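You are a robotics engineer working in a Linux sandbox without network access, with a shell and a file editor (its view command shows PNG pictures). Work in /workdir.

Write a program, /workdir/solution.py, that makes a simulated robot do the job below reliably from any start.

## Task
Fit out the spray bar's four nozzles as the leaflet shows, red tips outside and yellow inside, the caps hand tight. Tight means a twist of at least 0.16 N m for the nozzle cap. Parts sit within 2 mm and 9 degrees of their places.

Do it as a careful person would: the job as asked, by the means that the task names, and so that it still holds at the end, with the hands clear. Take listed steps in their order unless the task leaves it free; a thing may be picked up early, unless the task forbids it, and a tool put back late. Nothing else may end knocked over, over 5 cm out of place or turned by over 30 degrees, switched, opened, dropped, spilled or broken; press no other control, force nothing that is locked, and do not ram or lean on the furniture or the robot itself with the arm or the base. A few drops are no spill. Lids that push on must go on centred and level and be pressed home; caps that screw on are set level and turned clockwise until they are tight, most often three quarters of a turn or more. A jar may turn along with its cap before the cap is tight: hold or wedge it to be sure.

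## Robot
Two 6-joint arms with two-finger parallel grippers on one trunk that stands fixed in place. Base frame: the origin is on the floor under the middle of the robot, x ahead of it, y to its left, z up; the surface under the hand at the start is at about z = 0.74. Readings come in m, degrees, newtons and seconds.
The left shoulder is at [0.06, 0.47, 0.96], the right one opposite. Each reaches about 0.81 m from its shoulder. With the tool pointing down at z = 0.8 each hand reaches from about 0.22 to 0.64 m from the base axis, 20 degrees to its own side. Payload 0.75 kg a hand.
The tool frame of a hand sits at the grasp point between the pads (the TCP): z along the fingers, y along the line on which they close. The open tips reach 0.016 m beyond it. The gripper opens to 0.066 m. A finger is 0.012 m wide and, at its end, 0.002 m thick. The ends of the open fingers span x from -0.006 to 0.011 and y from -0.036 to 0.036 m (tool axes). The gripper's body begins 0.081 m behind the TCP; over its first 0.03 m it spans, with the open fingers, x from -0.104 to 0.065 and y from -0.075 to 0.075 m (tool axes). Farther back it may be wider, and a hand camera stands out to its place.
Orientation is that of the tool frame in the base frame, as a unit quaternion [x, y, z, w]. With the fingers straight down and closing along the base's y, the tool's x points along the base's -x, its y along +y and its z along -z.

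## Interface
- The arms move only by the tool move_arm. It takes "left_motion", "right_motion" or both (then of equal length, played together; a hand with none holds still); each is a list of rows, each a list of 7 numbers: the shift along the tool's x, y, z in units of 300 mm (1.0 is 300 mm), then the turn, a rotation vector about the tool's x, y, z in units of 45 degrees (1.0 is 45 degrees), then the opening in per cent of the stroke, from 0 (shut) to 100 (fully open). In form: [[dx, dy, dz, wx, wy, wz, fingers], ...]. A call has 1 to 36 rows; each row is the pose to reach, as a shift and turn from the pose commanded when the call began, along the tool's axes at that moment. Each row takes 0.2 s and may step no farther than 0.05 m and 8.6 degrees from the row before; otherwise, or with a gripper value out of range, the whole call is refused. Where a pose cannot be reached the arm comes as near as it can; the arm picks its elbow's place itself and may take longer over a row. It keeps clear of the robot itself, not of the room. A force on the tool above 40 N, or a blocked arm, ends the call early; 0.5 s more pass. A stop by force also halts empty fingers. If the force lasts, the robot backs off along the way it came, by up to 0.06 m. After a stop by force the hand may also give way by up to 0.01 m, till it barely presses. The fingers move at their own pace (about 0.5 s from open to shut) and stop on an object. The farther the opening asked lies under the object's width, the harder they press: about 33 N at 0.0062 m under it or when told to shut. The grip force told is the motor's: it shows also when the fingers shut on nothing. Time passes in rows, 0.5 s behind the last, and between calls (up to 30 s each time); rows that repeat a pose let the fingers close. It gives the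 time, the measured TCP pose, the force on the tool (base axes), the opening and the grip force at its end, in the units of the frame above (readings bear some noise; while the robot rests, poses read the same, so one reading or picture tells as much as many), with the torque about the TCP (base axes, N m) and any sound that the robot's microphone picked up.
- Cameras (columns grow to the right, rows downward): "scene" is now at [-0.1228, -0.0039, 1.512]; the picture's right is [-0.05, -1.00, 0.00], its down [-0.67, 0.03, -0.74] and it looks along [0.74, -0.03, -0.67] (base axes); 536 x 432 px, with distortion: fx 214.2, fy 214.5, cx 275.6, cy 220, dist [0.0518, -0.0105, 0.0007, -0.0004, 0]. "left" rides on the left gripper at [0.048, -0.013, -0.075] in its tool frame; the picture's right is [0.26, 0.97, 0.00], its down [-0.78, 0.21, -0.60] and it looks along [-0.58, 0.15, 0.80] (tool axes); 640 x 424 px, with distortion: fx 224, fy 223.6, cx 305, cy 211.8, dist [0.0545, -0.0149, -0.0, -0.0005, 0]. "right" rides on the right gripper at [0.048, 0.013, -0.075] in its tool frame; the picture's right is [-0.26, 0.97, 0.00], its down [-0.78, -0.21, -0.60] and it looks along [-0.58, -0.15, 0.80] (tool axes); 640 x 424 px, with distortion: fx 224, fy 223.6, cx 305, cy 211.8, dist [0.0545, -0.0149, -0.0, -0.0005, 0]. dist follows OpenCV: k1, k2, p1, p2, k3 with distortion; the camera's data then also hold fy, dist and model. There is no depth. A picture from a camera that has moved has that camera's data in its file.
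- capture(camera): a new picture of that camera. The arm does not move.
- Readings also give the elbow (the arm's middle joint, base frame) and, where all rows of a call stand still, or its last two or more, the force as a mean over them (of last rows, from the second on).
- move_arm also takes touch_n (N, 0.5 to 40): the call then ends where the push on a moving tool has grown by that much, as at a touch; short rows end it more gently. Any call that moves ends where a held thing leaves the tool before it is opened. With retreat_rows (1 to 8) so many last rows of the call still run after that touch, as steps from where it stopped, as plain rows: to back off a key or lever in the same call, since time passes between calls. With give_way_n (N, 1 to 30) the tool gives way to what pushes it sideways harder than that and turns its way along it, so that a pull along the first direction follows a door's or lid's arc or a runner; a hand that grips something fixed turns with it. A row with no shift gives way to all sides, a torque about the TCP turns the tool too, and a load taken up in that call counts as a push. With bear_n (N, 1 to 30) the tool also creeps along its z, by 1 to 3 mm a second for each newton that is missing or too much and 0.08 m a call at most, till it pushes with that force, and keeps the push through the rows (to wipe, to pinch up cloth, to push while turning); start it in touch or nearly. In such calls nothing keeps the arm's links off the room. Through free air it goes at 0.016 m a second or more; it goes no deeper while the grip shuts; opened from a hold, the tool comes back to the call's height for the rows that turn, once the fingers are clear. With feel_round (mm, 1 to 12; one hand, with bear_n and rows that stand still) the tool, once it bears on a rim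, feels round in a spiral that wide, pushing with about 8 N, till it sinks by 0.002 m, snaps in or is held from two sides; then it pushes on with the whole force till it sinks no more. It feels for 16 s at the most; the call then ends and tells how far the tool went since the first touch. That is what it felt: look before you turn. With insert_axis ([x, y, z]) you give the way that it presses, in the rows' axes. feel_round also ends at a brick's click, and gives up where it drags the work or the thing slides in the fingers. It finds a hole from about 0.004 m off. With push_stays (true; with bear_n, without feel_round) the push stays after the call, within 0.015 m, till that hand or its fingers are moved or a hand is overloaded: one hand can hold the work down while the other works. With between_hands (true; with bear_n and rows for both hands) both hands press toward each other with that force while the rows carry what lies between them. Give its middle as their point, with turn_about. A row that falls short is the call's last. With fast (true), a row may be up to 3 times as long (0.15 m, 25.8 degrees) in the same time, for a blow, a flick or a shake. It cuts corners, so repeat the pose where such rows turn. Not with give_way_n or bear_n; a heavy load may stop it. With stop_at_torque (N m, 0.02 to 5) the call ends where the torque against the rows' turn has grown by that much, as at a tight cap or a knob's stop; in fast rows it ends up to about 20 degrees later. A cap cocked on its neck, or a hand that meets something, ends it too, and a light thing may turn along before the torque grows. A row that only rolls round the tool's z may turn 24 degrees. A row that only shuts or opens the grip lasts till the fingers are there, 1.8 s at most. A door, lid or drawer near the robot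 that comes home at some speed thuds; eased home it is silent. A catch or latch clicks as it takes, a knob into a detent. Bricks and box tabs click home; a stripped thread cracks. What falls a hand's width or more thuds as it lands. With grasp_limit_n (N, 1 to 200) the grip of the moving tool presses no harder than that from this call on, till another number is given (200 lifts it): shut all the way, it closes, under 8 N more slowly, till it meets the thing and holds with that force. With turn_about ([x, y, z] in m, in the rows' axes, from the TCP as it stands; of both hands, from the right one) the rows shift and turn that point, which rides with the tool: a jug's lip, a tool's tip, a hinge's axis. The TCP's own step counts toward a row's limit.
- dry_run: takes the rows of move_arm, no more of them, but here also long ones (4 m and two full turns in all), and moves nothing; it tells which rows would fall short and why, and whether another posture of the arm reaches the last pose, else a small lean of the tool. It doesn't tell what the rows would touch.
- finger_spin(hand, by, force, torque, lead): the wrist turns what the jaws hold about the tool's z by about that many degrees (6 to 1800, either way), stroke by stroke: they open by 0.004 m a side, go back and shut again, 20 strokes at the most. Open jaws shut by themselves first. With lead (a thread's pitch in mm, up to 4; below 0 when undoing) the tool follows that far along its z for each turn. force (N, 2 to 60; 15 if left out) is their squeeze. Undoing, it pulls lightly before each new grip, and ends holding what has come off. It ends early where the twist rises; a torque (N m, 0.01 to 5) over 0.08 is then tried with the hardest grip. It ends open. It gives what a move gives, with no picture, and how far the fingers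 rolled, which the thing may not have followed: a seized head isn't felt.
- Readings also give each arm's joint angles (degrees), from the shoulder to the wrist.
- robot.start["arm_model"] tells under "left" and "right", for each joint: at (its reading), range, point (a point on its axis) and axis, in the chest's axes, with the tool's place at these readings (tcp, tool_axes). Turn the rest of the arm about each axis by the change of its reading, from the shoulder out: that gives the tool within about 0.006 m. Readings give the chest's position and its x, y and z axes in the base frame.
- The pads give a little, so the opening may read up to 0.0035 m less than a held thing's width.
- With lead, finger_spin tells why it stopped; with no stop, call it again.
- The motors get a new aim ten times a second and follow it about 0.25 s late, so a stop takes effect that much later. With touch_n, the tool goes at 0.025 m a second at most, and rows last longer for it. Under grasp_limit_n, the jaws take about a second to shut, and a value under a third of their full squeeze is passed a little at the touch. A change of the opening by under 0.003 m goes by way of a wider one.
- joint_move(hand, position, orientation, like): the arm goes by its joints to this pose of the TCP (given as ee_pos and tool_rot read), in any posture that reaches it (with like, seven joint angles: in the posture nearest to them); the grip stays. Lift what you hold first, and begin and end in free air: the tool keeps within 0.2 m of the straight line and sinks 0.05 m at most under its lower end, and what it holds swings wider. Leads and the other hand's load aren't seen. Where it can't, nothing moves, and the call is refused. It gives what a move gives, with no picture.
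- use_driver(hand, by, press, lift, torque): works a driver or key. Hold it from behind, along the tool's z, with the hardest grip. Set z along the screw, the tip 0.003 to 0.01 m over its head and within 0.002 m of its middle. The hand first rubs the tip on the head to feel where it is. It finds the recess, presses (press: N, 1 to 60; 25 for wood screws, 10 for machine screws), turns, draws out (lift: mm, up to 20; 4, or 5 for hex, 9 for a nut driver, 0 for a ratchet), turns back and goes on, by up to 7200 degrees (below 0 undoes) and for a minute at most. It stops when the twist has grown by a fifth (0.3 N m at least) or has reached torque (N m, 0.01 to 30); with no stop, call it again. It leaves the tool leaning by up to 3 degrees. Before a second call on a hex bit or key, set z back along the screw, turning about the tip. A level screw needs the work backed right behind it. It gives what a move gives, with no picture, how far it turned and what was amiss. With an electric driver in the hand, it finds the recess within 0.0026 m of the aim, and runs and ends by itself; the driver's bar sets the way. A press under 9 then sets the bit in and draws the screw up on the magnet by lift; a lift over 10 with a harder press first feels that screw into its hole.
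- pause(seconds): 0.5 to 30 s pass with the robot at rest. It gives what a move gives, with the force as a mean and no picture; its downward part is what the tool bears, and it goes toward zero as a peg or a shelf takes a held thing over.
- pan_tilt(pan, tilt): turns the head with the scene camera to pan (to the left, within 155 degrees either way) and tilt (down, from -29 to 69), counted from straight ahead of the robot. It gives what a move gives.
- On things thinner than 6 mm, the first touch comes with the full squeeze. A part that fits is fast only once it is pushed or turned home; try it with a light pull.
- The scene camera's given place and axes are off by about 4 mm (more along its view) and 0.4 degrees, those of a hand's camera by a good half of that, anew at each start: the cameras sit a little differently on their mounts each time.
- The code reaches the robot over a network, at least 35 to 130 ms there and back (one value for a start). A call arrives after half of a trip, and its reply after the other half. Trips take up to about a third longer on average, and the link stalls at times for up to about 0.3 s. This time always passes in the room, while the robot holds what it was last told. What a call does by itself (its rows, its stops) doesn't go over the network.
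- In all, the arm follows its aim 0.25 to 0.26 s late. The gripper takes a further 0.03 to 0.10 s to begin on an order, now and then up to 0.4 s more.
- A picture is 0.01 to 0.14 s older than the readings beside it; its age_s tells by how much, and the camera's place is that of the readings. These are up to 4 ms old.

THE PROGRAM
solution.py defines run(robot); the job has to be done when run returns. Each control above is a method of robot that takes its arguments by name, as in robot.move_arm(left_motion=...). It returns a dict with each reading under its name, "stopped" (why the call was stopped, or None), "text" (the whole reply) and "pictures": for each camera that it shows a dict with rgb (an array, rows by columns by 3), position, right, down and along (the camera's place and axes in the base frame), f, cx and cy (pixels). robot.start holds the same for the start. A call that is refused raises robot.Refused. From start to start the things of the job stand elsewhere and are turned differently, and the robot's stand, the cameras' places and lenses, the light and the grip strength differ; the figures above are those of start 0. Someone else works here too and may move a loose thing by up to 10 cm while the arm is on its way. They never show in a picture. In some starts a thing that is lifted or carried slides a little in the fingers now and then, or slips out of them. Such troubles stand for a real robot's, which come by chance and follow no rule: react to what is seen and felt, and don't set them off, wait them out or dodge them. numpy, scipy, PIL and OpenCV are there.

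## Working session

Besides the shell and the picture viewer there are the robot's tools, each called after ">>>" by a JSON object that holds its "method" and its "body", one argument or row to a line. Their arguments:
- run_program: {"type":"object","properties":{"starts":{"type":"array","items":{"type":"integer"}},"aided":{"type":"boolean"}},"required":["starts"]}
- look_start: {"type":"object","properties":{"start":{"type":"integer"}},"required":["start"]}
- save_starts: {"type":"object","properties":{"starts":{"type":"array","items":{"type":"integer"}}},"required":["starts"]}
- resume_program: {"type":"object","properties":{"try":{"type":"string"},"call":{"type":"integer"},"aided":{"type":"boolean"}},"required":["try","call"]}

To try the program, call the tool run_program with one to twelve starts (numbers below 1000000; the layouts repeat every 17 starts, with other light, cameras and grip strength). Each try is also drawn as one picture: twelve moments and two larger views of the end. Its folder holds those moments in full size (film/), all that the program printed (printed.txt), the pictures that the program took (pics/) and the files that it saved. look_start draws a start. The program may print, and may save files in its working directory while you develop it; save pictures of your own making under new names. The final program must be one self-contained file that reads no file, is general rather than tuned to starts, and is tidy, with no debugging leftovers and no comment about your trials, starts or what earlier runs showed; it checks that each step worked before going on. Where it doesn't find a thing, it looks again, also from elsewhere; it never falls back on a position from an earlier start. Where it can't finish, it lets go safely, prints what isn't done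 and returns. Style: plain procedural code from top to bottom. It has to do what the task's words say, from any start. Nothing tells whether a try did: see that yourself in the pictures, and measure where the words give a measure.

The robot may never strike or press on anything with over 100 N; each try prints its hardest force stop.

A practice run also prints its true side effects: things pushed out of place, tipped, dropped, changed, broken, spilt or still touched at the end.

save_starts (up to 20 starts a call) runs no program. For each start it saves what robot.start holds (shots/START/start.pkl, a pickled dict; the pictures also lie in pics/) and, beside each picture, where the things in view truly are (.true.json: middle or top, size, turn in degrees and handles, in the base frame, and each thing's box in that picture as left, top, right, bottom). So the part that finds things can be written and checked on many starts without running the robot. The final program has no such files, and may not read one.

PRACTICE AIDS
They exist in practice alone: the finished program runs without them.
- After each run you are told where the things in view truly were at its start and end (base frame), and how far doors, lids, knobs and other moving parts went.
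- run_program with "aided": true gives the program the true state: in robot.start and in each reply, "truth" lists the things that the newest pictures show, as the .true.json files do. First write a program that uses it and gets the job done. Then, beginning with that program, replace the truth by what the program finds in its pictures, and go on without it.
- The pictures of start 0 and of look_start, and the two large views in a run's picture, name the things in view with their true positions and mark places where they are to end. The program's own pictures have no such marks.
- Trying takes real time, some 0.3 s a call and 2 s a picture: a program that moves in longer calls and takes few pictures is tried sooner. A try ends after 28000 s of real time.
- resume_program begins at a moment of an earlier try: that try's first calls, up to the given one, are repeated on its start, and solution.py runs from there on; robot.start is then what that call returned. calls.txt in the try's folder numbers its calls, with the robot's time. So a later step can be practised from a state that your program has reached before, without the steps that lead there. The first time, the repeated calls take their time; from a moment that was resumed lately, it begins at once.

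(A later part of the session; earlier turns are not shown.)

>>> {"method": "run_program", "body": {
  "starts": [3021,3022,3023,3024,3025,4001,4002,4003,4004,4005]
}}

```text
start 3021: the program ran to its end; ended at 1662 s after 751 calls; force stops 0; side effects: none; picture: runs/050_start3021/film.png
truly, at the start (base frame, m): nozzle strainer middle [0.433, 0.165, 0.766], turned 62.0 degrees; swirl core middle [0.261, -0.166, 0.758], turned 124.0 degrees; red spray tip middle [0.264, -0.364, 0.748], turned -162.0 degrees; nozzle strainer middle [0.425, -0.002, 0.766], turned -32.0 degrees; swirl core middle [0.379, 0.35, 0.744], turned 1.0 degrees; nozzle strainer middle [0.354, 0.311, 0.766], turned -93.0 degrees; swirl core middle [0.292, 0.044, 0.758], turned -137.0 degrees; yellow spray tip middle [0.338, -0.226, 0.761], turned -175.0 degrees; nozzle strainer middle [0.48, 0.257, 0.766], turned 116.0 degrees; swirl core middle [0.369, 0.15, 0.758], turned -96.0 degrees; red spray tip middle [0.428, 0.052, 0.761], turned 171.0 degrees; nozzle cap middle [0.292, -0.036, 0.763], turned 89.0 degrees; nozzle cap middle [0.271, -0.243, 0.763], turned 103.0 degrees; nozzle cap middle [0.328, -0.359, 0.749], turned 149.0 degrees; nozzle cap middle [0.322, -0.093, 0.763], turned 75.0 degrees; blue spray tip middle [0.39, -0.05, 0.761], turned -90.0 degrees
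truly, at the end (base frame, m): yellow spray tip middle [0.48, 0.056, 0.811], turned -59.0 degrees; red spray tip middle [0.481, 0.146, 0.811], turned 128.0 degrees; nozzle cap middle [0.48, 0.146, 0.803], turned 161.0 degrees; nozzle cap middle [0.48, -0.034, 0.803], turned -21.0 degrees; nozzle cap middle [0.48, -0.124, 0.803], turned 43.0 degrees; nozzle cap middle [0.48, 0.056, 0.803], turned 1.0 degrees; spark plug packet middle [0.38, -0.475, 0.75], turned -6.0 degrees; service kit box left front ear middle [0.326, -0.58, 0.741], turned to -0.0 degrees (shut 90.0, open 0.0); service kit box left side middle [0.413, -0.58, 0.741], turned to 0.0 degrees (shut 90.0, open 0.0); fuel filter packet middle [0.5, -0.475, 0.75], turned -85.0 degrees; service kit box left back ear middle [0.498, -0.58, 0.741], turned to 0.0 degrees (shut 90.0, open 0.0); service kit box front wall middle [0.328, -0.7, 0.741], turned to -0.0 degrees (shut 90.0, open 0.0); service kit box wall top middle [0.301, -0.7, 0.741], turned to -0.0 degrees (shut 90.0, open 0.0); service kit box inner wall middle [0.275, -0.7, 0.741], turned to -0.0 degrees (shut 90.0, open 0.0); service kit box middle [0.413, -0.7, 0.741], turned -90.0 degrees; blue spray tip middle [0.39, -0.234, 0.761], turned -90.0 degrees
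truly, parts that move: service kit box left front ear turns from 90 (shut) to 0 (open) degrees: -0 at the start, -0 to -0 on the way, -0 at the end; service kit box left side turns from 90 (shut) to 0 (open) degrees: 0 at the start, 0 to 0 on the way, 0 at the end; service kit box left back ear turns from 90 (shut) to 0 (open) degrees: 0 at the start, 0 to 0 on the way, 0 at the end; service kit box front wall turns from 90 (shut) to 0 (open) degrees: -0 at the start, -0 to -0 on the way, -0 at the end; service kit box wall top turns from 90 (shut) to 0 (open) degrees: -0 at the start, -0 to -0 on the way, -0 at the end; service kit box inner wall turns from 90 (shut) to 0 (open) degrees: -0 at the start, -0 to -0 on the way, -0 at the end
All four nozzles are fitted out, and their caps are tight.

start 3022: the program ran to its end; ended at 1734 s after 821 calls; force stops 0; side effects: none; picture: runs/050_start3022/film.png
truly, at the start (base frame, m): nozzle strainer middle [0.386, 0.312, 0.766], turned 90.0 degrees; swirl core middle [0.401, -0.118, 0.758], turned 88.0 degrees; red spray tip middle [0.425, 0.201, 0.761], turned 8.0 degrees; nozzle strainer middle [0.543, -0.135, 0.766], turned 51.0 degrees; swirl core middle [0.363, 0.114, 0.758], turned -174.0 degrees; yellow spray tip middle [0.394, 0.01, 0.761], turned -137.0 degrees; nozzle strainer middle [0.364, -0.039, 0.766], turned -46.0 degrees; yellow spray tip middle [0.543, 0.146, 0.761], turned 80.0 degrees; nozzle strainer middle [0.363, 0.048, 0.766], turned -105.0 degrees; red spray tip middle [0.534, -0.288, 0.761], turned 115.0 degrees; nozzle cap middle [0.379, -0.275, 0.763], turned 6.0 degrees; nozzle cap middle [0.462, -0.297, 0.763], turned 116.0 degrees; nozzle cap middle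 [0.48, -0.162, 0.763], turned 100.0 degrees; nozzle cap middle [0.562, -0.344, 0.749], turned -11.0 degrees; blue spray tip middle [0.49, -0.234, 0.761], turned -90.0 degrees; spray bar board middle [0.505, 0.01, 0.752], turned -90.0 degrees
truly, at the end (base frame, m): red spray tip middle [0.581, 0.145, 0.811], turned 149.0 degrees; yellow spray tip middle [0.58, -0.034, 0.811], turned 136.0 degrees; yellow spray tip middle [0.581, 0.056, 0.811], turned 55.0 degrees; red spray tip middle [0.58, -0.124, 0.811], turned -154.0 degrees; nozzle cap middle [0.58, 0.055, 0.803], turned -92.0 degrees; nozzle cap middle [0.58, -0.035, 0.803], turned -9.0 degrees; nozzle cap middle [0.58, 0.145, 0.803], turned 144.0 degrees; nozzle cap middle [0.58, -0.125, 0.803], turned -38.0 degrees; spark plug packet middle [0.48, -0.475, 0.75], turned -6.0 degrees; service kit box left front ear middle [0.426, -0.58, 0.741], turned to -0.0 degrees (shut 90.0, open 0.0); service kit box left side middle [0.513, -0.58, 0.741], turned to 0.0 degrees (shut 90.0, open 0.0); service kit box inner wall middle [0.375, -0.7, 0.741], turned to -0.0 degrees (shut 90.0, open 0.0); service kit box wall top middle [0.401, -0.7, 0.741], turned to -0.0 degrees (shut 90.0, open 0.0); service kit box front wall middle [0.428, -0.7, 0.741], turned to -0.0 degrees (shut 90.0, open 0.0); fuel filter packet middle [0.6, -0.475, 0.75], turned -85.0 degrees; blue spray tip middle [0.49, -0.234, 0.761], turned -90.0 degrees
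truly, parts that move: service kit box left front ear turns from 90 (shut) to 0 (open) degrees: -0 at the start, -0 to -0 on the way, -0 at the end; service kit box left side turns from 90 (shut) to 0 (open) degrees: 0 at the start, 0 to 0 on the way, 0 at the end; service kit box left back ear turns from 90 (shut) to 0 (open) degrees: 0 at the start, 0 to 0 on the way, 0 at the end; service kit box inner wall turns from 90 (shut) to 0 (open) degrees: -0 at the start, -0 to -0 on the way, -0 at the end; service kit box wall top turns from 90 (shut) to 0 (open) degrees: -0 at the start, -0 to -0 on the way, -0 at the end; service kit box front wall turns from 90 (shut) to 0 (open) degrees: -0 at the start, -0 to -0 on the way, -0 at the end
All four nozzles are fitted out, and their caps are tight.

start 3023: the program ran to its end; ended at 1793 s after 796 calls; force stops 0; side effects: none; picture: runs/050_start3023/film.png
truly, at the start (base frame, m): nozzle strainer middle [0.531, 0.14, 0.766], turned 42.0 degrees; swirl core middle [0.343, 0.076, 0.758], turned 167.0 degrees; red spray tip middle [0.398, -0.335, 0.761], turned -37.0 degrees; nozzle strainer middle [0.307, -0.133, 0.766], turned 159.0 degrees; yellow spray tip middle [0.339, -0.094, 0.761], turned 43.0 degrees; nozzle strainer middle [0.495, 0.149, 0.766], turned -131.0 degrees; swirl core middle [0.291, 0.021, 0.744], turned 146.0 degrees; yellow spray tip middle [0.316, -0.26, 0.761], turned -21.0 degrees; nozzle strainer middle [0.398, 0.256, 0.766], turned 10.0 degrees; swirl core middle [0.283, 0.123, 0.744], turned 81.0 degrees; red spray tip middle [0.4, -0.247, 0.761], turned 144.0 degrees; nozzle cap middle [0.413, -0.014, 0.763], turned -60.0 degrees; nozzle cap middle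 [0.326, -0.303, 0.763], turned 1.0 degrees; nozzle cap middle [0.512, -0.248, 0.763], turned -75.0 degrees; nozzle cap middle [0.451, -0.212, 0.763], turned -59.0 degrees; blue spray tip middle [0.44, -0.1, 0.761], turned -90.0 degrees
truly, at the end (base frame, m): yellow spray tip middle [0.531, 0.005, 0.811], turned 86.0 degrees; nozzle cap middle [0.53, 0.095, 0.803], turned -11.0 degrees; nozzle cap middle [0.53, -0.175, 0.803], turned 173.0 degrees; nozzle cap middle [0.53, -0.085, 0.803], turned -13.0 degrees; nozzle cap middle [0.53, 0.005, 0.803], turned -89.0 degrees; spark plug packet middle [0.43, -0.525, 0.75], turned -6.0 degrees; service kit box left front ear middle [0.376, -0.63, 0.741], turned to -0.0 degrees (shut 90.0, open 0.0); service kit box left side middle [0.464, -0.63, 0.741], turned to 0.0 degrees (shut 90.0, open 0.0); blue spray tip middle [0.44, -0.284, 0.761], turned -90.0 degrees; fuel filter packet middle [0.55, -0.525, 0.75], turned -85.0 degrees; service kit box left back ear middle [0.548, -0.63, 0.741], turned to 0.0 degrees (shut 90.0, open 0.0); service kit box inner wall middle [0.325, -0.75, 0.741], turned to -0.0 degrees (shut 90.0, open 0.0); service kit box wall top middle [0.351, -0.75, 0.741], turned to -0.0 degrees (shut 90.0, open 0.0); service kit box front wall middle [0.378, -0.75, 0.741], turned to -0.0 degrees (shut 90.0, open 0.0); service kit box middle [0.464, -0.75, 0.741], turned -90.0 degrees; service kit box left lid wing middle [0.632, -0.641, 0.741], turned to 0.0 degrees (shut 90.0, open 0.0)
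truly, parts that move: service kit box left front ear turns from 90 (shut) to 0 (open) degrees: -0 at the start, -0 to -0 on the way, -0 at the end; service kit box left side turns from 90 (shut) to 0 (open) degrees: 0 at the start, 0 to 0 on the way, 0 at the end; service kit box left back ear turns from 90 (shut) to 0 (open) degrees: 0 at the start, 0 to 0 on the way, 0 at the end; service kit box inner wall turns from 90 (shut) to 0 (open) degrees: -0 at the start, -0 to -0 on the way, -0 at the end; service kit box wall top turns from 90 (shut) to 0 (open) degrees: -0 at the start, -0 to -0 on the way, -0 at the end; service kit box front wall turns from 90 (shut) to 0 (open) degrees: -0 at the start, -0 to -0 on the way, -0 at the end; service kit box left lid wing turns from 90 (shut) to 0 (open) degrees: 0 at the start, 0 to 0 on the way, 0 at the end
All four nozzles are fitted out, and their caps are tight.

start 3024: the program ran to its end; ended at 2104 s after 964 calls; force stops 0; side effects: none; picture: runs/050_start3024/film.png
truly, at the start (base frame, m): nozzle strainer middle [0.409, 0.276, 0.766], turned 98.0 degrees; swirl core middle [0.482, -0.086, 0.758], turned 171.0 degrees; red spray tip middle [0.423, 0.144, 0.761], turned -37.0 degrees; nozzle strainer middle [0.481, 0.298, 0.752], turned 120.0 degrees; swirl core middle [0.3, 0.034, 0.747], turned -87.0 degrees; yellow spray tip middle [0.286, -0.167, 0.748], turned 60.0 degrees; nozzle strainer middle [0.332, 0.254, 0.766], turned 92.0 degrees; swirl core middle [0.402, -0.135, 0.758], turned 51.0 degrees; yellow spray tip middle [0.325, 0.083, 0.761], turned 83.0 degrees; nozzle strainer middle [0.45, 0.238, 0.766], turned 39.0 degrees; swirl core middle [0.378, 0.067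, 0.758], turned -45.0 degrees; red spray tip middle [0.309, -0.113, 0.761], turned 9.0 degrees; nozzle cap middle [0.466, -0.039, 0.763], turned 177.0 degrees; nozzle cap middle [0.359, -0.221, 0.763], turned -23.0 degrees; nozzle cap middle [0.293, -0.24, 0.756], turned -110.0 degrees; nozzle cap middle [0.483, -0.41, 0.749], turned 89.0 degrees
truly, at the end (base frame, m): red spray tip middle [0.53, 0.095, 0.811], turned -86.0 degrees; yellow spray tip middle [0.53, -0.085, 0.811], turned -111.0 degrees; yellow spray tip middle [0.53, 0.005, 0.811], turned 155.0 degrees; red spray tip middle [0.529, -0.175, 0.811], turned 148.0 degrees; nozzle cap middle [0.53, 0.095, 0.803], turned -176.0 degrees; nozzle cap middle [0.53, 0.005, 0.803], turned 65.0 degrees; nozzle cap middle [0.53, -0.085, 0.803], turned -56.0 degrees; nozzle cap middle [0.53, -0.175, 0.803], turned 48.0 degrees; spark plug packet middle [0.43, -0.525, 0.75], turned -6.0 degrees; service kit box left front ear middle [0.376, -0.63, 0.741], turned to -0.0 degrees (shut 90.0, open 0.0); service kit box left side middle [0.463, -0.63, 0.741], turned to 0.0 degrees (shut 90.0, open 0.0); blue spray tip middle [0.44, -0.284, 0.761], turned -90.0 degrees; fuel filter packet middle [0.55, -0.525, 0.75], turned -85.0 degrees; service kit box left back ear middle [0.548, -0.63, 0.741], turned to 0.0 degrees (shut 90.0, open 0.0); service kit box inner wall middle [0.325, -0.75, 0.741], turned to -0.0 degrees (shut 90.0, open 0.0); service kit box wall top middle [0.351, -0.75, 0.741], turned to -0.0 degrees (shut 90.0, open 0.0)
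truly, parts that move: service kit box left front ear turns from 90 (shut) to 0 (open) degrees: -0 at the start, -0 to -0 on the way, -0 at the end; service kit box left side turns from 90 (shut) to 0 (open) degrees: 0 at the start, 0 to 0 on the way, 0 at the end; service kit box left back ear turns from 90 (shut) to 0 (open) degrees: 0 at the start, 0 to 0 on the way, 0 at the end; service kit box inner wall turns from 90 (shut) to 0 (open) degrees: -0 at the start, -0 to -0 on the way, -0 at the end; service kit box wall top turns from 90 (shut) to 0 (open) degrees: -0 at the start, -0 to -0 on the way, -0 at the end; service kit box left lid wing turns from 90 (shut) to 0 (open) degrees: 0 at the start, 0 to 0 on the way, 0 at the end; service kit box front wall turns from 90 (shut) to 0 (open) degrees: -0 at the start, -0 to -0 on the way, -0 at the end
Trouble at nozzle 2: a core is not where it was.
All four nozzles are fitted out, and their caps are tight.

start 3025: the program ran to its end; ended at 1812 s after 865 calls; force stops 0; side effects: none; picture: runs/050_start3025/film.png
truly, at the start (base frame, m): nozzle strainer middle [0.403, -0.222, 0.766], turned -172.0 degrees; swirl core middle [0.443, 0.003, 0.758], turned -54.0 degrees; red spray tip middle [0.562, -0.371, 0.748], turned -171.0 degrees; nozzle strainer middle [0.512, -0.009, 0.766], turned -2.0 degrees; swirl core middle [0.347, 0.079, 0.747], turned -29.0 degrees; yellow spray tip middle [0.441, -0.322, 0.761], turned -172.0 degrees; nozzle strainer middle [0.337, -0.045, 0.752], turned -52.0 degrees; swirl core middle [0.553, 0.245, 0.758], turned 14.0 degrees; yellow spray tip middle [0.525, 0.039, 0.761], turned 141.0 degrees; nozzle strainer middle [0.427, 0.206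, 0.766], turned -132.0 degrees; swirl core middle [0.381, 0.263, 0.758], turned -18.0 degrees; red spray tip middle [0.588, -0.249, 0.761], turned 97.0 degrees; nozzle cap middle [0.471, -0.416, 0.749], turned 124.0 degrees; nozzle cap middle [0.466, 0.131, 0.763], turned -127.0 degrees; nozzle cap middle [0.394, 0.041, 0.763], turned 35.0 degrees; nozzle cap middle [0.472, -0.057, 0.763], turned -169.0 degrees
truly, at the end (base frame, m): yellow spray tip middle [0.58, 0.006, 0.811], turned 95.0 degrees; nozzle cap middle [0.58, -0.174, 0.803], turned 23.0 degrees; nozzle cap middle [0.58, 0.096, 0.803], turned -161.0 degrees; nozzle cap middle [0.58, 0.006, 0.803], turned -28.0 degrees; nozzle cap middle [0.58, -0.084, 0.803], turned -117.0 degrees; spark plug packet middle [0.48, -0.525, 0.75], turned -6.0 degrees; service kit box left front ear middle [0.426, -0.63, 0.741], turned to -0.0 degrees (shut 90.0, open 0.0); service kit box left side middle [0.513, -0.63, 0.741], turned to 0.0 degrees (shut 90.0, open 0.0); fuel filter packet middle [0.6, -0.525, 0.75], turned -85.0 degrees; service kit box inner wall middle [0.375, -0.75, 0.741], turned to -0.0 degrees (shut 90.0, open 0.0); service kit box wall top middle [0.401, -0.75, 0.741], turned to -0.0 degrees (shut 90.0, open 0.0); service kit box front wall middle [0.428, -0.75, 0.741], turned to -0.0 degrees (shut 90.0, open 0.0); service kit box left back ear middle [0.598, -0.63, 0.741], turned to 0.0 degrees (shut 90.0, open 0.0); service kit box middle [0.513, -0.75, 0.741], turned -90.0 degrees; service kit box back wall middle [0.599, -0.75, 0.741], turned to -0.0 degrees (shut 90.0, open 0.0); service kit box left lid wing middle [0.681, -0.641, 0.741], turned to 0.0 degrees (shut 90.0, open 0.0)
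truly, parts that move: service kit box left front ear turns from 90 (shut) to 0 (open) degrees: -0 at the start, -0 to -0 on the way, -0 at the end; service kit box left side turns from 90 (shut) to 0 (open) degrees: 0 at the start, 0 to 0 on the way, 0 at the end; service kit box inner wall turns from 90 (shut) to 0 (open) degrees: -0 at the start, -0 to -0 on the way, -0 at the end; service kit box wall top turns from 90 (shut) to 0 (open) degrees: -0 at the start, -0 to -0 on the way, -0 at the end; service kit box front wall turns from 90 (shut) to 0 (open) degrees: -0 at the start, -0 to -0 on the way, -0 at the end; service kit box left back ear turns from 90 (shut) to 0 (open) degrees: 0 at the start, 0 to 0 on the way, 0 at the end; service kit box left lid wing turns from 90 (shut) to 0 (open) degrees: 0 at the start, 0 to 0 on the way, 0 at the end; service kit box back wall turns from 90 (shut) to 0 (open) degrees: -0 at the start, -0 to -0 on the way, -0 at the end
All four nozzles are fitted out, and their caps are tight.

start 4001: the program ran to its end; ended at 1941 s after 872 calls; force stops 0; side effects: none; picture: runs/050_start4001/film.png
truly, at the start (base frame, m): nozzle strainer middle [0.357, 0.259, 0.766], turned 73.0 degrees; swirl core middle [0.297, -0.244, 0.747], turned 167.0 degrees; red spray tip middle [0.451, -0.428, 0.748], turned 94.0 degrees; nozzle strainer middle [0.46, 0.25, 0.766], turned 118.0 degrees; swirl core middle [0.408, 0.061, 0.758], turned 100.0 degrees; yellow spray tip middle [0.487, -0.23, 0.761], turned 85.0 degrees; nozzle strainer middle [0.327, -0.116, 0.766], turned -88.0 degrees; swirl core middle [0.307, 0.186, 0.758], turned 178.0 degrees; yellow spray tip middle [0.408, -0.206,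 0.761], turned -112.0 degrees; nozzle strainer middle [0.404, 0.22, 0.766], turned 111.0 degrees; swirl core middle [0.345, 0.048, 0.758], turned -97.0 degrees; red spray tip middle [0.29, -0.16, 0.748], turned 18.0 degrees; nozzle cap middle [0.288, -0.012, 0.755], turned -86.0 degrees; nozzle cap middle [0.379, -0.141, 0.763], turned -109.0 degrees; nozzle cap middle [0.35, -0.265, 0.763], turned -38.0 degrees; nozzle cap middle [0.42, -0.022, 0.763], turned 42.0 degrees
truly, at the end (base frame, m): red spray tip middle [0.53, -0.175, 0.811], turned -119.0 degrees; yellow spray tip middle [0.53, -0.085, 0.811], turned 72.0 degrees; yellow spray tip middle [0.531, 0.005, 0.811], turned 62.0 degrees; red spray tip middle [0.531, 0.095, 0.811], turned -116.0 degrees; nozzle cap middle [0.53, 0.095, 0.803], turned -11.0 degrees; nozzle cap middle [0.53, -0.085, 0.803], turned -110.0 degrees; nozzle cap middle [0.53, -0.175, 0.803], turned -177.0 degrees; nozzle cap middle [0.53, 0.005, 0.803], turned 42.0 degrees; spark plug packet middle [0.43, -0.525, 0.75], turned -6.0 degrees; service kit box left front ear middle [0.376, -0.63, 0.741], turned to -0.0 degrees (shut 90.0, open 0.0); service kit box left side middle [0.463, -0.63, 0.741], turned to 0.0 degrees (shut 90.0, open 0.0); blue spray tip middle [0.44, -0.284, 0.761], turned -90.0 degrees; fuel filter packet middle [0.55, -0.525, 0.75], turned -85.0 degrees; service kit box left back ear middle [0.548, -0.63, 0.741], turned to 0.0 degrees (shut 90.0, open 0.0); service kit box inner wall middle [0.325, -0.75, 0.741], turned to -0.0 degrees (shut 90.0, open 0.0); service kit box wall top middle [0.351, -0.75, 0.741], turned to -0.0 degrees (shut 90.0, open 0.0)
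truly, parts that move: service kit box left front ear turns from 90 (shut) to 0 (open) degrees: -0 at the start, -0 to -0 on the way, -0 at the end; service kit box left side turns from 90 (shut) to 0 (open) degrees: 0 at the start, 0 to 0 on the way, 0 at the end; service kit box left back ear turns from 90 (shut) to 0 (open) degrees: 0 at the start, 0 to 0 on the way, 0 at the end; service kit box inner wall turns from 90 (shut) to 0 (open) degrees: -0 at the start, -0 to -0 on the way, -0 at the end; service kit box wall top turns from 90 (shut) to 0 (open) degrees: -0 at the start, -0 to -0 on the way, -0 at the end; service kit box left lid wing turns from 90 (shut) to 0 (open) degrees: 0 at the start, 0 to 0 on the way, 0 at the end; service kit box front wall turns from 90 (shut) to 0 (open) degrees: -0 at the start, -0 to -0 on the way, -0 at the end; service kit box back wall turns from 90 (shut) to 0 (open) degrees: -0 at the start, -0 to -0 on the way, -0 at the end
Trouble at nozzle 1: a cap is not where it was.
All four nozzles are fitted out, and their caps are tight.

start 4002: the program ran to its end; ended at 1905 s after 880 calls; force stops 1, the hardest at 40 N; side effects: none; picture: runs/050_start4002/film.png
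truly, at the start (base frame, m): nozzle strainer middle [0.48, 0.346, 0.752], turned 98.0 degrees; swirl core middle [0.42, 0.011, 0.758], turned 33.0 degrees; red spray tip middle [0.37, -0.09, 0.761], turned 18.0 degrees; nozzle strainer middle [0.371, 0.149, 0.766], turned 126.0 degrees; nozzle strainer middle [0.398, 0.309, 0.766], turned 160.0 degrees; swirl core middle [0.544, 0.326, 0.758], turned -88.0 degrees; yellow spray tip middle [0.384, -0.026, 0.761], turned -114.0 degrees; nozzle strainer middle [0.532, 0.193, 0.766], turned 164.0 degrees; swirl core middle [0.338, 0.232, 0.744], turned 26.0 degrees; red spray tip middle [0.375, 0.085, 0.761], turned 48.0 degrees; nozzle cap middle [0.515, -0.334, 0.749], turned -174.0 degrees; nozzle cap middle [0.579, -0.209, 0.763], turned -114.0 degrees; nozzle cap middle [0.435, -0.059, 0.763], turned -154.0 degrees; nozzle cap middle [0.418, -0.286, 0.763], turned 91.0 degrees; blue spray tip middle [0.49, -0.05, 0.761], turned -90.0 degrees; blue spray tip middle [0.49, -0.234, 0.761], turned -90.0 degrees
truly, at the end (base frame, m): red spray tip middle [0.58, -0.125, 0.811], turned -93.0 degrees; yellow spray tip middle [0.579, -0.035, 0.811], turned -136.0 degrees; yellow spray tip middle [0.581, 0.055, 0.811], turned -96.0 degrees; red spray tip middle [0.581, 0.145, 0.811], turned 147.0 degrees; nozzle cap middle [0.58, -0.125, 0.803], turned 156.0 degrees; nozzle cap middle [0.58, 0.055, 0.803], turned -93.0 degrees; nozzle cap middle [0.58, 0.145, 0.803], turned -154.0 degrees; nozzle cap middle [0.58, -0.035, 0.803], turned 156.0 degrees; spark plug packet middle [0.48, -0.475, 0.75], turned -6.0 degrees; service kit box left front ear middle [0.426, -0.58, 0.741], turned to -0.0 degrees (shut 90.0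, open 0.0); service kit box left side middle [0.513, -0.58, 0.741], turned to 0.0 degrees (shut 90.0, open 0.0); service kit box inner wall middle [0.375, -0.7, 0.741], turned to -0.0 degrees (shut 90.0, open 0.0); service kit box wall top middle [0.401, -0.7, 0.741], turned to -0.0 degrees (shut 90.0, open 0.0); service kit box front wall middle [0.428, -0.7, 0.741], turned to -0.0 degrees (shut 90.0, open 0.0); fuel filter packet middle [0.6, -0.475, 0.75], turned -85.0 degrees; service kit box left back ear middle [0.598, -0.58, 0.741], turned to 0.0 degrees (shut 90.0, open 0.0)
truly, parts that move: service kit box left front ear turns from 90 (shut) to 0 (open) degrees: -0 at the start, -0 to -0 on the way, -0 at the end; service kit box left side turns from 90 (shut) to 0 (open) degrees: 0 at the start, 0 to 0 on the way, 0 at the end; service kit box inner wall turns from 90 (shut) to 0 (open) degrees: -0 at the start, -0 to -0 on the way, -0 at the end; service kit box wall top turns from 90 (shut) to 0 (open) degrees: -0 at the start, -0 to -0 on the way, -0 at the end; service kit box front wall turns from 90 (shut) to 0 (open) degrees: -0 at the start, -0 to -0 on the way, -0 at the end; service kit box left back ear turns from 90 (shut) to 0 (open) degrees: 0 at the start, 0 to 0 on the way, 0 at the end; service kit box left lid wing turns from 90 (shut) to 0 (open) degrees: 0 at the start, 0 to 0 on the way, 0 at the end
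Trouble at nozzle 3: something is in the way on a neck.
Trouble at nozzle 3: the robot reports: stopped in row 5 (right hand): the force on the tool passed its limit at 40 N (the readings are from after the stop); the commanded pose is now the measured one.
All four nozzles are fitted out, and their caps are tight.

start 4003: the program ran to its end; ended at 2049 s after 915 calls; force stops 0; side effects: none; picture: runs/050_start4003/film.png
truly, at the start (base frame, m): nozzle strainer middle [0.407, 0.243, 0.766], turned -29.0 degrees; swirl core middle [0.293, 0.014, 0.744], turned -111.0 degrees; red spray tip middle [0.531, -0.34, 0.761], turned 84.0 degrees; nozzle strainer middle [0.316, 0.193, 0.766], turned -152.0 degrees; swirl core middle [0.507, 0.139, 0.758], turned -91.0 degrees; yellow spray tip middle [0.393, -0.078, 0.761], turned -73.0 degrees; nozzle strainer middle [0.479, -0.163, 0.766], turned 103.0 degrees; swirl core middle [0.429, 0.072, 0.758], turned 39.0 degrees; yellow spray tip middle [0.288, -0.21, 0.748], turned -19.0 degrees; nozzle strainer middle [0.461, 0.285, 0.752], turned -143.0 degrees; swirl core middle [0.505, 0.216, 0.758], turned 165.0 degrees; red spray tip middle [0.328, -0.237, 0.761], turned 33.0 degrees; nozzle cap middle [0.356, -0.398, 0.749], turned 41.0 degrees; nozzle cap middle [0.281, -0.093, 0.755], turned 87.0 degrees; nozzle cap middle [0.369, -0.033, 0.763], turned 143.0 degrees; nozzle cap middle [0.335, -0.316, 0.763], turned 178.0 degrees
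truly, at the end (base frame, m): nozzle cap middle [0.53, -0.085, 0.803], turned 106.0 degrees; nozzle cap middle [0.53, -0.175, 0.803], turned -110.0 degrees; nozzle cap middle [0.53, 0.095, 0.803], turned 84.0 degrees; nozzle cap middle [0.53, 0.005, 0.803], turned 55.0 degrees; spark plug packet middle [0.43, -0.525, 0.75], turned -6.0 degrees; service kit box left front ear middle [0.376, -0.63, 0.741], turned to -0.0 degrees (shut 90.0, open 0.0); service kit box left side middle [0.463, -0.63, 0.741], turned to 0.0 degrees (shut 90.0, open 0.0); blue spray tip middle [0.44, -0.284, 0.761], turned -90.0 degrees; fuel filter packet middle [0.55, -0.525, 0.75], turned -85.0 degrees; service kit box left back ear middle [0.548, -0.63, 0.741], turned to 0.0 degrees (shut 90.0, open 0.0); service kit box inner wall middle [0.325, -0.75, 0.741], turned to -0.0 degrees (shut 90.0, open 0.0); service kit box wall top middle [0.351, -0.75, 0.741], turned to -0.0 degrees (shut 90.0, open 0.0); service kit box front wall middle [0.378, -0.75, 0.741], turned to -0.0 degrees (shut 90.0, open 0.0); service kit box middle [0.463, -0.75, 0.741], turned -90.0 degrees; service kit box left lid wing middle [0.631, -0.641, 0.741], turned to 0.0 degrees (shut 90.0, open 0.0); service kit box back wall middle [0.549, -0.75, 0.741], turned to -0.0 degrees (shut 90.0, open 0.0)
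truly, parts that move: service kit box left front ear turns from 90 (shut) to 0 (open) degrees: -0 at the start, -0 to -0 on the way, -0 at the end; service kit box left side turns from 90 (shut) to 0 (open) degrees: 0 at the start, 0 to 0 on the way, 0 at the end; service kit box left back ear turns from 90 (shut) to 0 (open) degrees: 0 at the start, 0 to 0 on the way, 0 at the end; service kit box inner wall turns from 90 (shut) to 0 (open) degrees: -0 at the start, -0 to -0 on the way, -0 at the end; service kit box wall top turns from 90 (shut) to 0 (open) degrees: -0 at the start, -0 to -0 on the way, -0 at the end; service kit box front wall turns from 90 (shut) to 0 (open) degrees: -0 at the start, -0 to -0 on the way, -0 at the end; service kit box left lid wing turns from 90 (shut) to 0 (open) degrees: 0 at the start, 0 to 0 on the way, 0 at the end; service kit box back wall turns from 90 (shut) to 0 (open) degrees: -0 at the start, -0 to -0 on the way, -0 at the end
Trouble at nozzle 4: the fingers missed a cap.
All four nozzles are fitted out, and their caps are tight.

start 4004: the program ran to its end; ended at 1858 s after 853 calls; force stops 0; side effects: none; picture: runs/050_start4004/film.png
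truly, at the start (base frame, m): nozzle strainer middle [0.56, 0.312, 0.766], turned 176.0 degrees; swirl core middle [0.421, 0.008, 0.758], turned -156.0 degrees; red spray tip middle [0.404, 0.043, 0.761], turned 95.0 degrees; nozzle strainer middle [0.38, 0.09, 0.766], turned 145.0 degrees; swirl core middle [0.532, 0.176, 0.758], turned 107.0 degrees; yellow spray tip middle [0.384, -0.364, 0.748], turned -60.0 degrees; nozzle strainer middle [0.344, 0.111, 0.752], turned -12.0 degrees; swirl core middle [0.414, -0.038, 0.758], turned 107.0 degrees; yellow spray tip middle [0.383, -0.264, 0.761], turned 5.0 degrees; nozzle strainer middle [0.455, 0.312, 0.766], turned 142.0 degrees; swirl core middle [0.367, 0.019, 0.758], turned -96.0 degrees; red spray tip middle [0.404, -0.086, 0.761], turned 50.0 degrees; nozzle cap middle [0.361, -0.061, 0.763], turned 162.0 degrees; nozzle cap middle [0.478, -0.361, 0.749], turned -2.0 degrees; nozzle cap middle [0.531, -0.28, 0.763], turned -160.0 degrees; nozzle cap middle [0.431, -0.281, 0.763], turned 165.0 degrees
truly, at the end (base frame, m): red spray tip middle [0.58, 0.145, 0.811], turned 92.0 degrees; yellow spray tip middle [0.58, -0.035, 0.811], turned 89.0 degrees; yellow spray tip middle [0.58, 0.055, 0.811], turned -178.0 degrees; red spray tip middle [0.579, -0.125, 0.811], turned 122.0 degrees; nozzle cap middle [0.58, 0.145, 0.803], turned 152.0 degrees; nozzle cap middle [0.58, -0.125, 0.803], turned 120.0 degrees; nozzle cap middle [0.58, 0.055, 0.803], turned -101.0 degrees; nozzle cap middle [0.58, -0.035, 0.803], turned -35.0 degrees; spark plug packet middle [0.48, -0.475, 0.75], turned -6.0 degrees; service kit box left front ear middle [0.426, -0.58, 0.741], turned to -0.0 degrees (shut 90.0,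 open 0.0); service kit box left side middle [0.514, -0.58, 0.741], turned to 0.0 degrees (shut 90.0, open 0.0); service kit box inner wall middle [0.375, -0.7, 0.741], turned to -0.0 degrees (shut 90.0, open 0.0); service kit box wall top middle [0.401, -0.7, 0.741], turned to -0.0 degrees (shut 90.0, open 0.0); service kit box front wall middle [0.428, -0.7, 0.741], turned to -0.0 degrees (shut 90.0, open 0.0); fuel filter packet middle [0.6, -0.475, 0.75], turned -85.0 degrees; blue spray tip middle [0.49, -0.234, 0.761], turned -90.0 degrees
truly, parts that move: service kit box left front ear turns from 90 (shut) to 0 (open) degrees: -0 at the start, -0 to -0 on the way, -0 at the end; service kit box left side turns from 90 (shut) to 0 (open) degrees: 0 at the start, 0 to 0 on the way, 0 at the end; service kit box inner wall turns from 90 (shut) to 0 (open) degrees: -0 at the start, -0 to -0 on the way, -0 at the end; service kit box wall top turns from 90 (shut) to 0 (open) degrees: -0 at the start, -0 to -0 on the way, -0 at the end; service kit box front wall turns from 90 (shut) to 0 (open) degrees: -0 at the start, -0 to -0 on the way, -0 at the end
All four nozzles are fitted out, and their caps are tight.

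start 4005: the program ran to its end; ended at 1904 s after 860 calls; force stops 0; side effects: none; picture: runs/050_start4005/film.png
truly, at the start (base frame, m): nozzle strainer middle [0.467, 0.398, 0.746], turned 130.0 degrees; swirl core middle [0.412, 0.187, 0.758], turned 51.0 degrees; red spray tip middle [0.37, 0.095, 0.761], turned -121.0 degrees; nozzle strainer middle [0.34, 0.241, 0.766], turned -163.0 degrees; swirl core middle [0.478, -0.017, 0.758], turned 126.0 degrees; yellow spray tip middle [0.382, 0.015, 0.761], turned -47.0 degrees; nozzle strainer middle [0.316, 0.001, 0.766], turned -42.0 degrees; swirl core middle [0.507, 0.254, 0.758], turned 38.0 degrees; yellow spray tip middle [0.37, -0.175, 0.761], turned -46.0 degrees; nozzle strainer middle [0.277, 0.156, 0.746], turned -49.0 degrees; swirl core middle [0.489, 0.149, 0.758], turned 161.0 degrees; nozzle cap middle [0.318, -0.279, 0.749], turned -54.0 degrees; nozzle cap middle [0.405, -0.096, 0.763], turned -70.0 degrees; nozzle cap middle [0.294, 0.095, 0.757], turned -25.0 degrees; nozzle cap middle [0.308, -0.129, 0.763], turned -34.0 degrees; blue spray tip middle [0.44, -0.184, 0.761], turned -90.0 degrees
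truly, at the end (base frame, m): red spray tip middle [0.53, 0.195, 0.811], turned -38.0 degrees; yellow spray tip middle [0.53, 0.015, 0.811], turned 53.0 degrees; nozzle cap middle [0.53, -0.075, 0.803], turned 111.0 degrees; nozzle cap middle [0.53, 0.105, 0.803], turned -99.0 degrees; nozzle cap middle [0.53, 0.195, 0.803], turned 174.0 degrees; nozzle cap middle [0.53, 0.015, 0.803], turned -108.0 degrees; service kit box left front ear middle [0.376, -0.53, 0.741], turned to -0.0 degrees (shut 90.0, open 0.0); spark plug packet middle [0.43, -0.425, 0.75], turned -6.0 degrees; service kit box left side middle [0.463, -0.53, 0.741], turned to 0.0 degrees (shut 90.0, open 0.0); service kit box wall top middle [0.351, -0.65, 0.741], turned to -0.0 degrees (shut 90.0, open 0.0); service kit box inner wall middle [0.325, -0.65, 0.741], turned to -0.0 degrees (shut 90.0, open 0.0); service kit box front wall middle [0.378, -0.65, 0.741], turned to -0.0 degrees (shut 90.0, open 0.0); fuel filter packet middle [0.55, -0.425, 0.75], turned -85.0 degrees; service kit box middle [0.463, -0.65, 0.741], turned -90.0 degrees; service kit box left back ear middle [0.548, -0.53, 0.741], turned to 0.0 degrees (shut 90.0, open 0.0); service kit box back wall middle [0.549, -0.65, 0.741], turned to -0.0 degrees (shut 90.0, open 0.0)
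truly, parts that move: service kit box left front ear turns from 90 (shut) to 0 (open) degrees: -0 at the start, -0 to -0 on the way, -0 at the end; service kit box left side turns from 90 (shut) to 0 (open) degrees: 0 at the start, 0 to 0 on the way, 0 at the end; service kit box inner wall turns from 90 (shut) to 0 (open) degrees: -0 at the start, -0 to -0 on the way, -0 at the end; service kit box wall top turns from 90 (shut) to 0 (open) degrees: -0 at the start, -0 to -0 on the way, -0 at the end; service kit box front wall turns from 90 (shut) to 0 (open) degrees: -0 at the start, -0 to -0 on the way, -0 at the end; service kit box left back ear turns from 90 (shut) to 0 (open) degrees: 0 at the start, 0 to 0 on the way, 0 at the end; service kit box back wall turns from 90 (shut) to 0 (open) degrees: -0 at the start, -0 to -0 on the way, -0 at the end
All four nozzles are fitted out, and their caps are tight.
```

```bash
cd /workdir && python3 t58.py 050; python3 t60.py 050; ls runs/050_*4002/pics | grep png | tr '\n' ' '; grep -vE 'capture$|move_arm$' runs/050_*4002/calls.txt | head -30
```

```text
3021 0123012301230123
3022 0123012301230123
3023 0123012301230123
3024 0123012301230123
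3025 0123012301230123
4001 0123012301230123
4002 0123012301230123
4003 0123012301230123
4004 0123012301230123
4005 0123012301230123
3021 111112111111  | n3 1.6mm 0.3deg | n3 3.4mm 0.5deg | n3 1.4mm 0.4deg | n3 1.4mm 0.3deg
3022 111112111111  | n3 2.4mm 0.2deg | n3 2.3mm 0.3deg | n3 4.0mm 0.5deg | n3 1.4mm 0.2deg
3023 111111111111  | n3 0.8mm 0.2deg | n3 2.4mm 0.2deg | n3 2.1mm 0.4deg | n3 0.8mm 0.2deg
3024 111111111111  | n3 1.5mm 0.3deg | n3 2.5mm 0.7deg | n5 0.8mm 0.1deg | n3 1.3mm 0.1deg
3025 111111121111  | n3 0.6mm 0.3deg | n3 0.9mm 0.2deg | n3 2.2mm 0.3deg | n3 1.2mm 0.2deg
4001 111111111111  | n3 0.9mm 0.3deg | n3 2.7mm 0.1deg | n3 1.6mm 0.3deg | n3 1.8mm 0.2deg
4002 111111211111  | n3 1.4mm 0.3deg | n3 0.8mm 0.2deg | n3 4.1mm 0.5deg | n3 1.5mm 0.2deg
4003 111111111111  | n3 0.8mm 0.3deg | n3 0.8mm 0.1deg | n3 1.6mm 0.2deg | n3 0.9mm 0.3deg
4004 111111111111  | n3 2.0mm 0.3deg | n3 1.0mm 0.3deg | n3 4.3mm 0.8deg | n3 1.2mm 0.5deg
4005 111112111111  | n3 0.8mm 0.1deg | n3 12.9mm 51.5deg | n3 1.4mm 0.4deg | n3 1.8mm 0.1deg
000_left.png 000_right.png 000_scene.png 006_scene.png 010_left.png 012_left.png 015_left.png 017_left.png 020_left.png 023_left.png 025_left.png 027_left.png 030_left.png 032_left.png 034_left.png 037_left.png 039_left.png 041_left.png 047_right.png 049_right.png 052_right.png 054_right.png 057_right.png 060_right.png 062_right.png 065_right.png 069_right.png 071_right.png 074_right.png 076_right.png 078_right.png 081_right.png 085_left.png 087_left.png 095_left.png 099_left.png 106_left.png 109_left.png 111_left.png 113_left.png 121_left.png 124_left.png 135_left.png 137_left.png 141_left.png 143_left.png 152_left.png 154_left.png 167_right.png 169_right.png 171_right.png 174_right.png 180_right.png 182_right.png 194_right.png 196_right.png 200_left.png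 202_left.png 210_left.png 212_left.png 223_left.png 225_left.png 228_left.png 230_left.png 238_left.png 240_left.png 249_left.png 251_left.png 256_right.png 258_right.png 266_right.png 267_right.png 280_right.png 287_scene.png 291_left.png 293_left.png 295_left.png 297_left.png 299_left.png 302_left.png 304_left.png 306_left.png 308_left.png 310_left.png 312_left.png 314_left.png 316_left.png 318_left.png 323_right.png 325_right.png 327_right.png 329_right.png 331_right.png 333_right.png 336_right.png 338_right.png 340_right.png 342_right.png 344_right.png 347_right.png 351_right.png 353_right.png 357_right.png 359_right.png 362_right.png 364_right.png 372_right.png 374_right.png 381_right.png 383_right.png 386_right.png 388_right.png 396_right.png 398_right.png 404_right.png 406_right.png 409_left.png 411_left.png 418_left.png 420_left.png 429_left.png 431_left.png 433_left.png 435_left.png 440_left.png 442_left.png 450_left.png 452_left.png 456_right.png 458_right.png 465_right.png 467_right.png 476_right.png 478_right.png 480_right.png 482_right.png 489_right.png 491_right.png 499_right.png 501_right.png 506_left.png 508_left.png 515_left.png 518_left.png 525_left.png 527_left.png 530_left.png 579_left.png 581_left.png 584_left.png 597_left.png 599_left.png 604_right.png 606_right.png 612_right.png 621_left.png 623_left.png 629_left.png 632_left.png 638_left.png 640_left.png 643_left.png 699_left.png 701_left.png 704_left.png 715_left.png 717_left.png 722_right.png 724_right.png 734_right.png 736_right.png 746_right.png 748_right.png 751_right.png 824_right.png 826_right.png 829_right.png 839_right.png 841_right.png 843_right.png 845_right.png 851_right.png 856_right.png 867_right.png 869_right.png 872_right.png 921_right.png 923_right.png 926_right.png 937_right.png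 939_right.png 1 0.8 s joint_move
3 4.6 s joint_move
243 465.8 s joint_move
252 481.0 s joint_move
527 1097.0 s joint_move
551 1150.0 s joint_move
643 1361.8 s joint_move
665 1413.5 s joint_move
764 1630.7 s joint_move
858 1854.2 s joint_move
```

View /workdir/v/a.png

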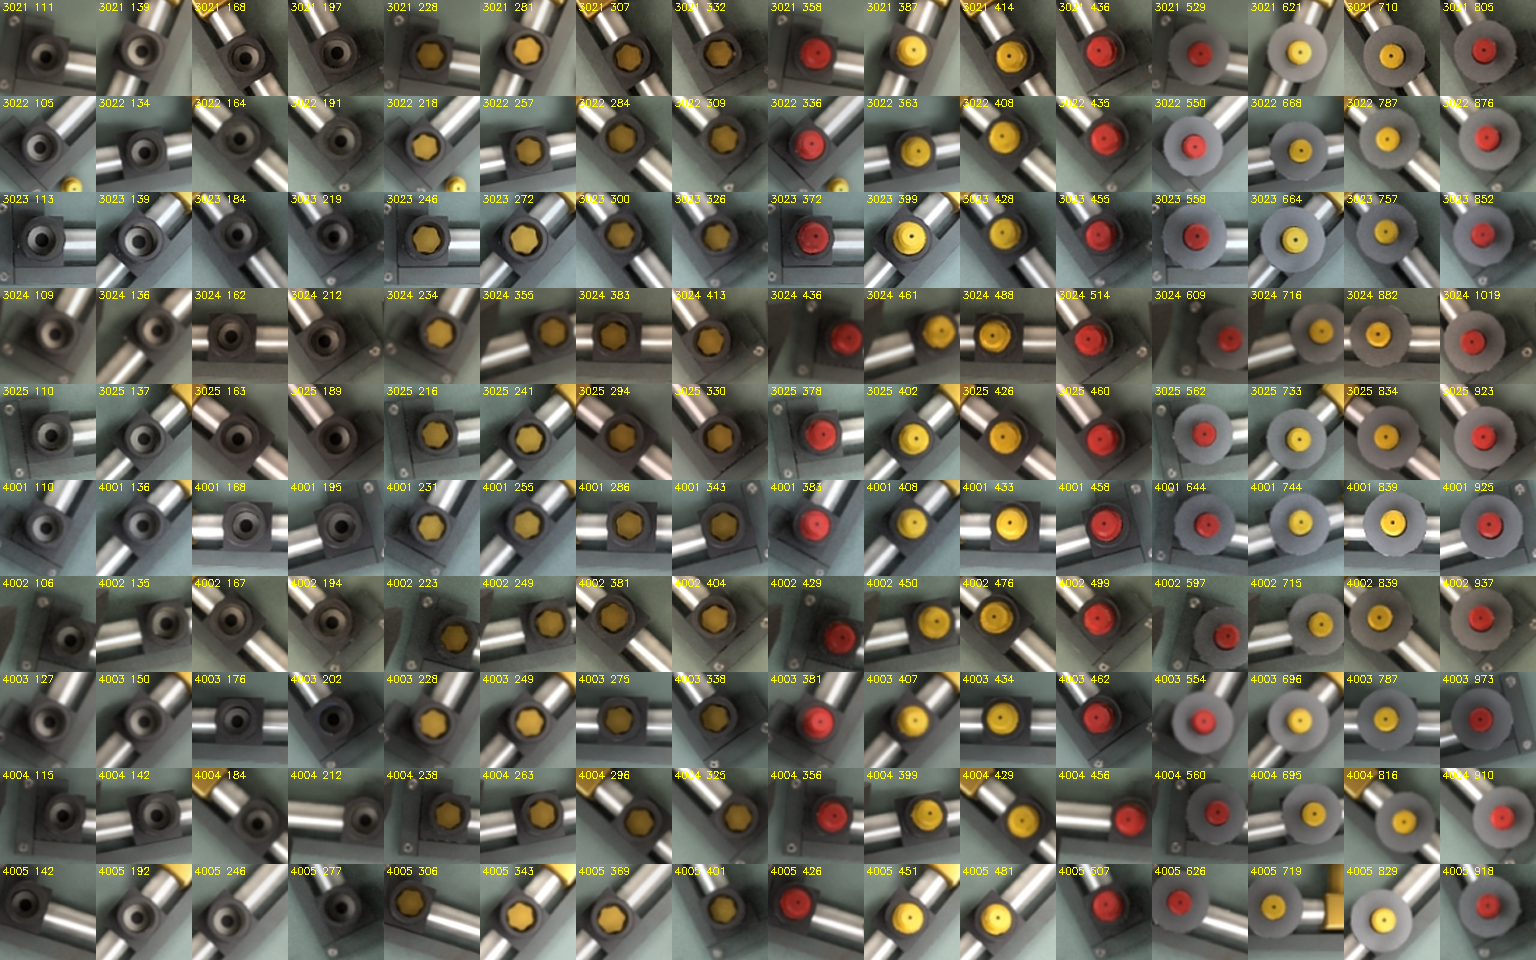

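```bash
cd /workdir && cat t60.py; ls runs/050_*4005/pics | grep png | awk -F_ '$1>=620 && $1<=735' | tr '\n' ' '; python3 - <<'E'
import cv2,numpy as np,glob,os
def tile(d,names):
    out=[]
    for n in names:
        im=cv2.resize(cv2.imread(f'{d}/pics/{n}.png')[110:310,170:450],(378,270)); cv2.putText(im,d[-4:]+' '+n,(3,14),0,0.5,(0,255,255),1); out.append(im)
    return out
t=tile('runs/050_start4002',[f'{n}_right' for n in (256,258,266,267,280,351,353,357,359,362,364,372,374,381,383,386)])
cv2.imwrite('v/b.png',np.vstack([np.hstack(t[i:i+4]) for i in range(0,16,4)]))
E
sed -n 250,292p runs/050_start4002/calls.txt | tr '\n' ';'
```

```text
# camera pose in the last overhead check of each cap against the one before it
import sys,glob,json,numpy as np,os
POS={0:(530,111),1:(530,-40),2:(580,10),3:(580,11),4:(530,60),5:(580,11),6:(530,-40),7:(580,11),8:(530,-41),9:(580,10),10:(530,60),11:(580,59),12:(480,10),13:(580,11),14:(530,-40),15:(530,-40),16:(580,-40)}
from scipy.spatial.transform import Rotation as R
for d in sorted(sum([glob.glob(f'runs/{r}_*') for r in sys.argv[1:]],[])):
    s=int(d.split('start')[1]); x,y=POS[s%17]
    js=sorted(glob.glob(d+'/pics/*.json'),key=lambda f:int(os.path.basename(f).split('_')[0]))
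    js=[f for f in js if 'scene' not in f]; C=[json.load(open(f)) for f in js]
    seq=[]
    for f,c,n in zip(js,C,C[1:]):
        step=np.subtract(n['position'],c['position'])
        if not(0.055<np.linalg.norm(step)<0.085 and abs(step[2])<0.012 and np.dot(c['along'],n['along'])>0.995): continue
        P=np.array([[x,y+dy,808] for dy in (135,45,-45,-135)])/1000
        aim=np.array(c['position'])-step/np.linalg.norm(step)*0.01
        k=np.linalg.norm((P-aim)[:,:2],axis=1).argmin(); r=P[k]-c['position']
        if np.linalg.norm(r[:2])>0.05: continue
        if not(seq and seq[-1][0]==k): seq.append((k,[]))
        seq[-1][1].append(c)
    out=''
    for k,cs in seq[12:]:
        a,b=cs[-2:]
        M=lambda c:R.from_matrix(np.c_[c['right'],c['down'],c['along']])
        out+=' | n%d %.1fmm %.1fdeg'%(len(cs),1000*np.linalg.norm(np.subtract(a['position'],b['position'])),np.degrees((M(b)*M(a).inv()).magnitude()))
    print(s,''.join(str(len(c)) for _,c in seq[:12]),out)
626_left.png 628_left.png 630_left.png 632_left.png 638_left.png 640_left.png 651_left.png 653_left.png 655_left.png 703_left.png 705_left.png 707_left.png 719_left.png 721_left.png 726_right.png 729_right.png 731_right.png 734_right.png 250 479.9 s move_arm;251 480.0 s capture;252 481.0 s joint_move;253 488.9 s move_arm;254 491.9 s move_arm;255 492.0 s capture;256 495.1 s move_arm;257 495.2 s capture;258 497.2 s move_arm;259 497.3 s capture;260 499.3 s move_arm;261 499.4 s capture;262 501.5 s move_arm;263 501.6 s capture;264 508.8 s move_arm;265 508.9 s capture;266 511.0 s move_arm;267 511.1 s capture;268 514.1 s move_arm;269 514.2 s capture;270 519.9 s move_arm;271 520.0 s capture;272 522.2 s move_arm;273 522.3 s capture;274 524.3 s move_arm;275 524.4 s capture;276 526.5 s move_arm;277 526.6 s capture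;278 528.4 s move_arm;279 528.5 s capture;280 530.8 s move_arm;281 530.9 s capture;282 536.9 s move_arm;283 544.9 s move_arm;284 547.9 s move_arm;285 548.0 s capture;286 551.0 s move_arm;287 551.1 s capture;288 553.2 s move_arm;289 553.3 s capture;290 555.3 s move_arm;291 555.4 s capture;292 557.5 s move_arm;
```

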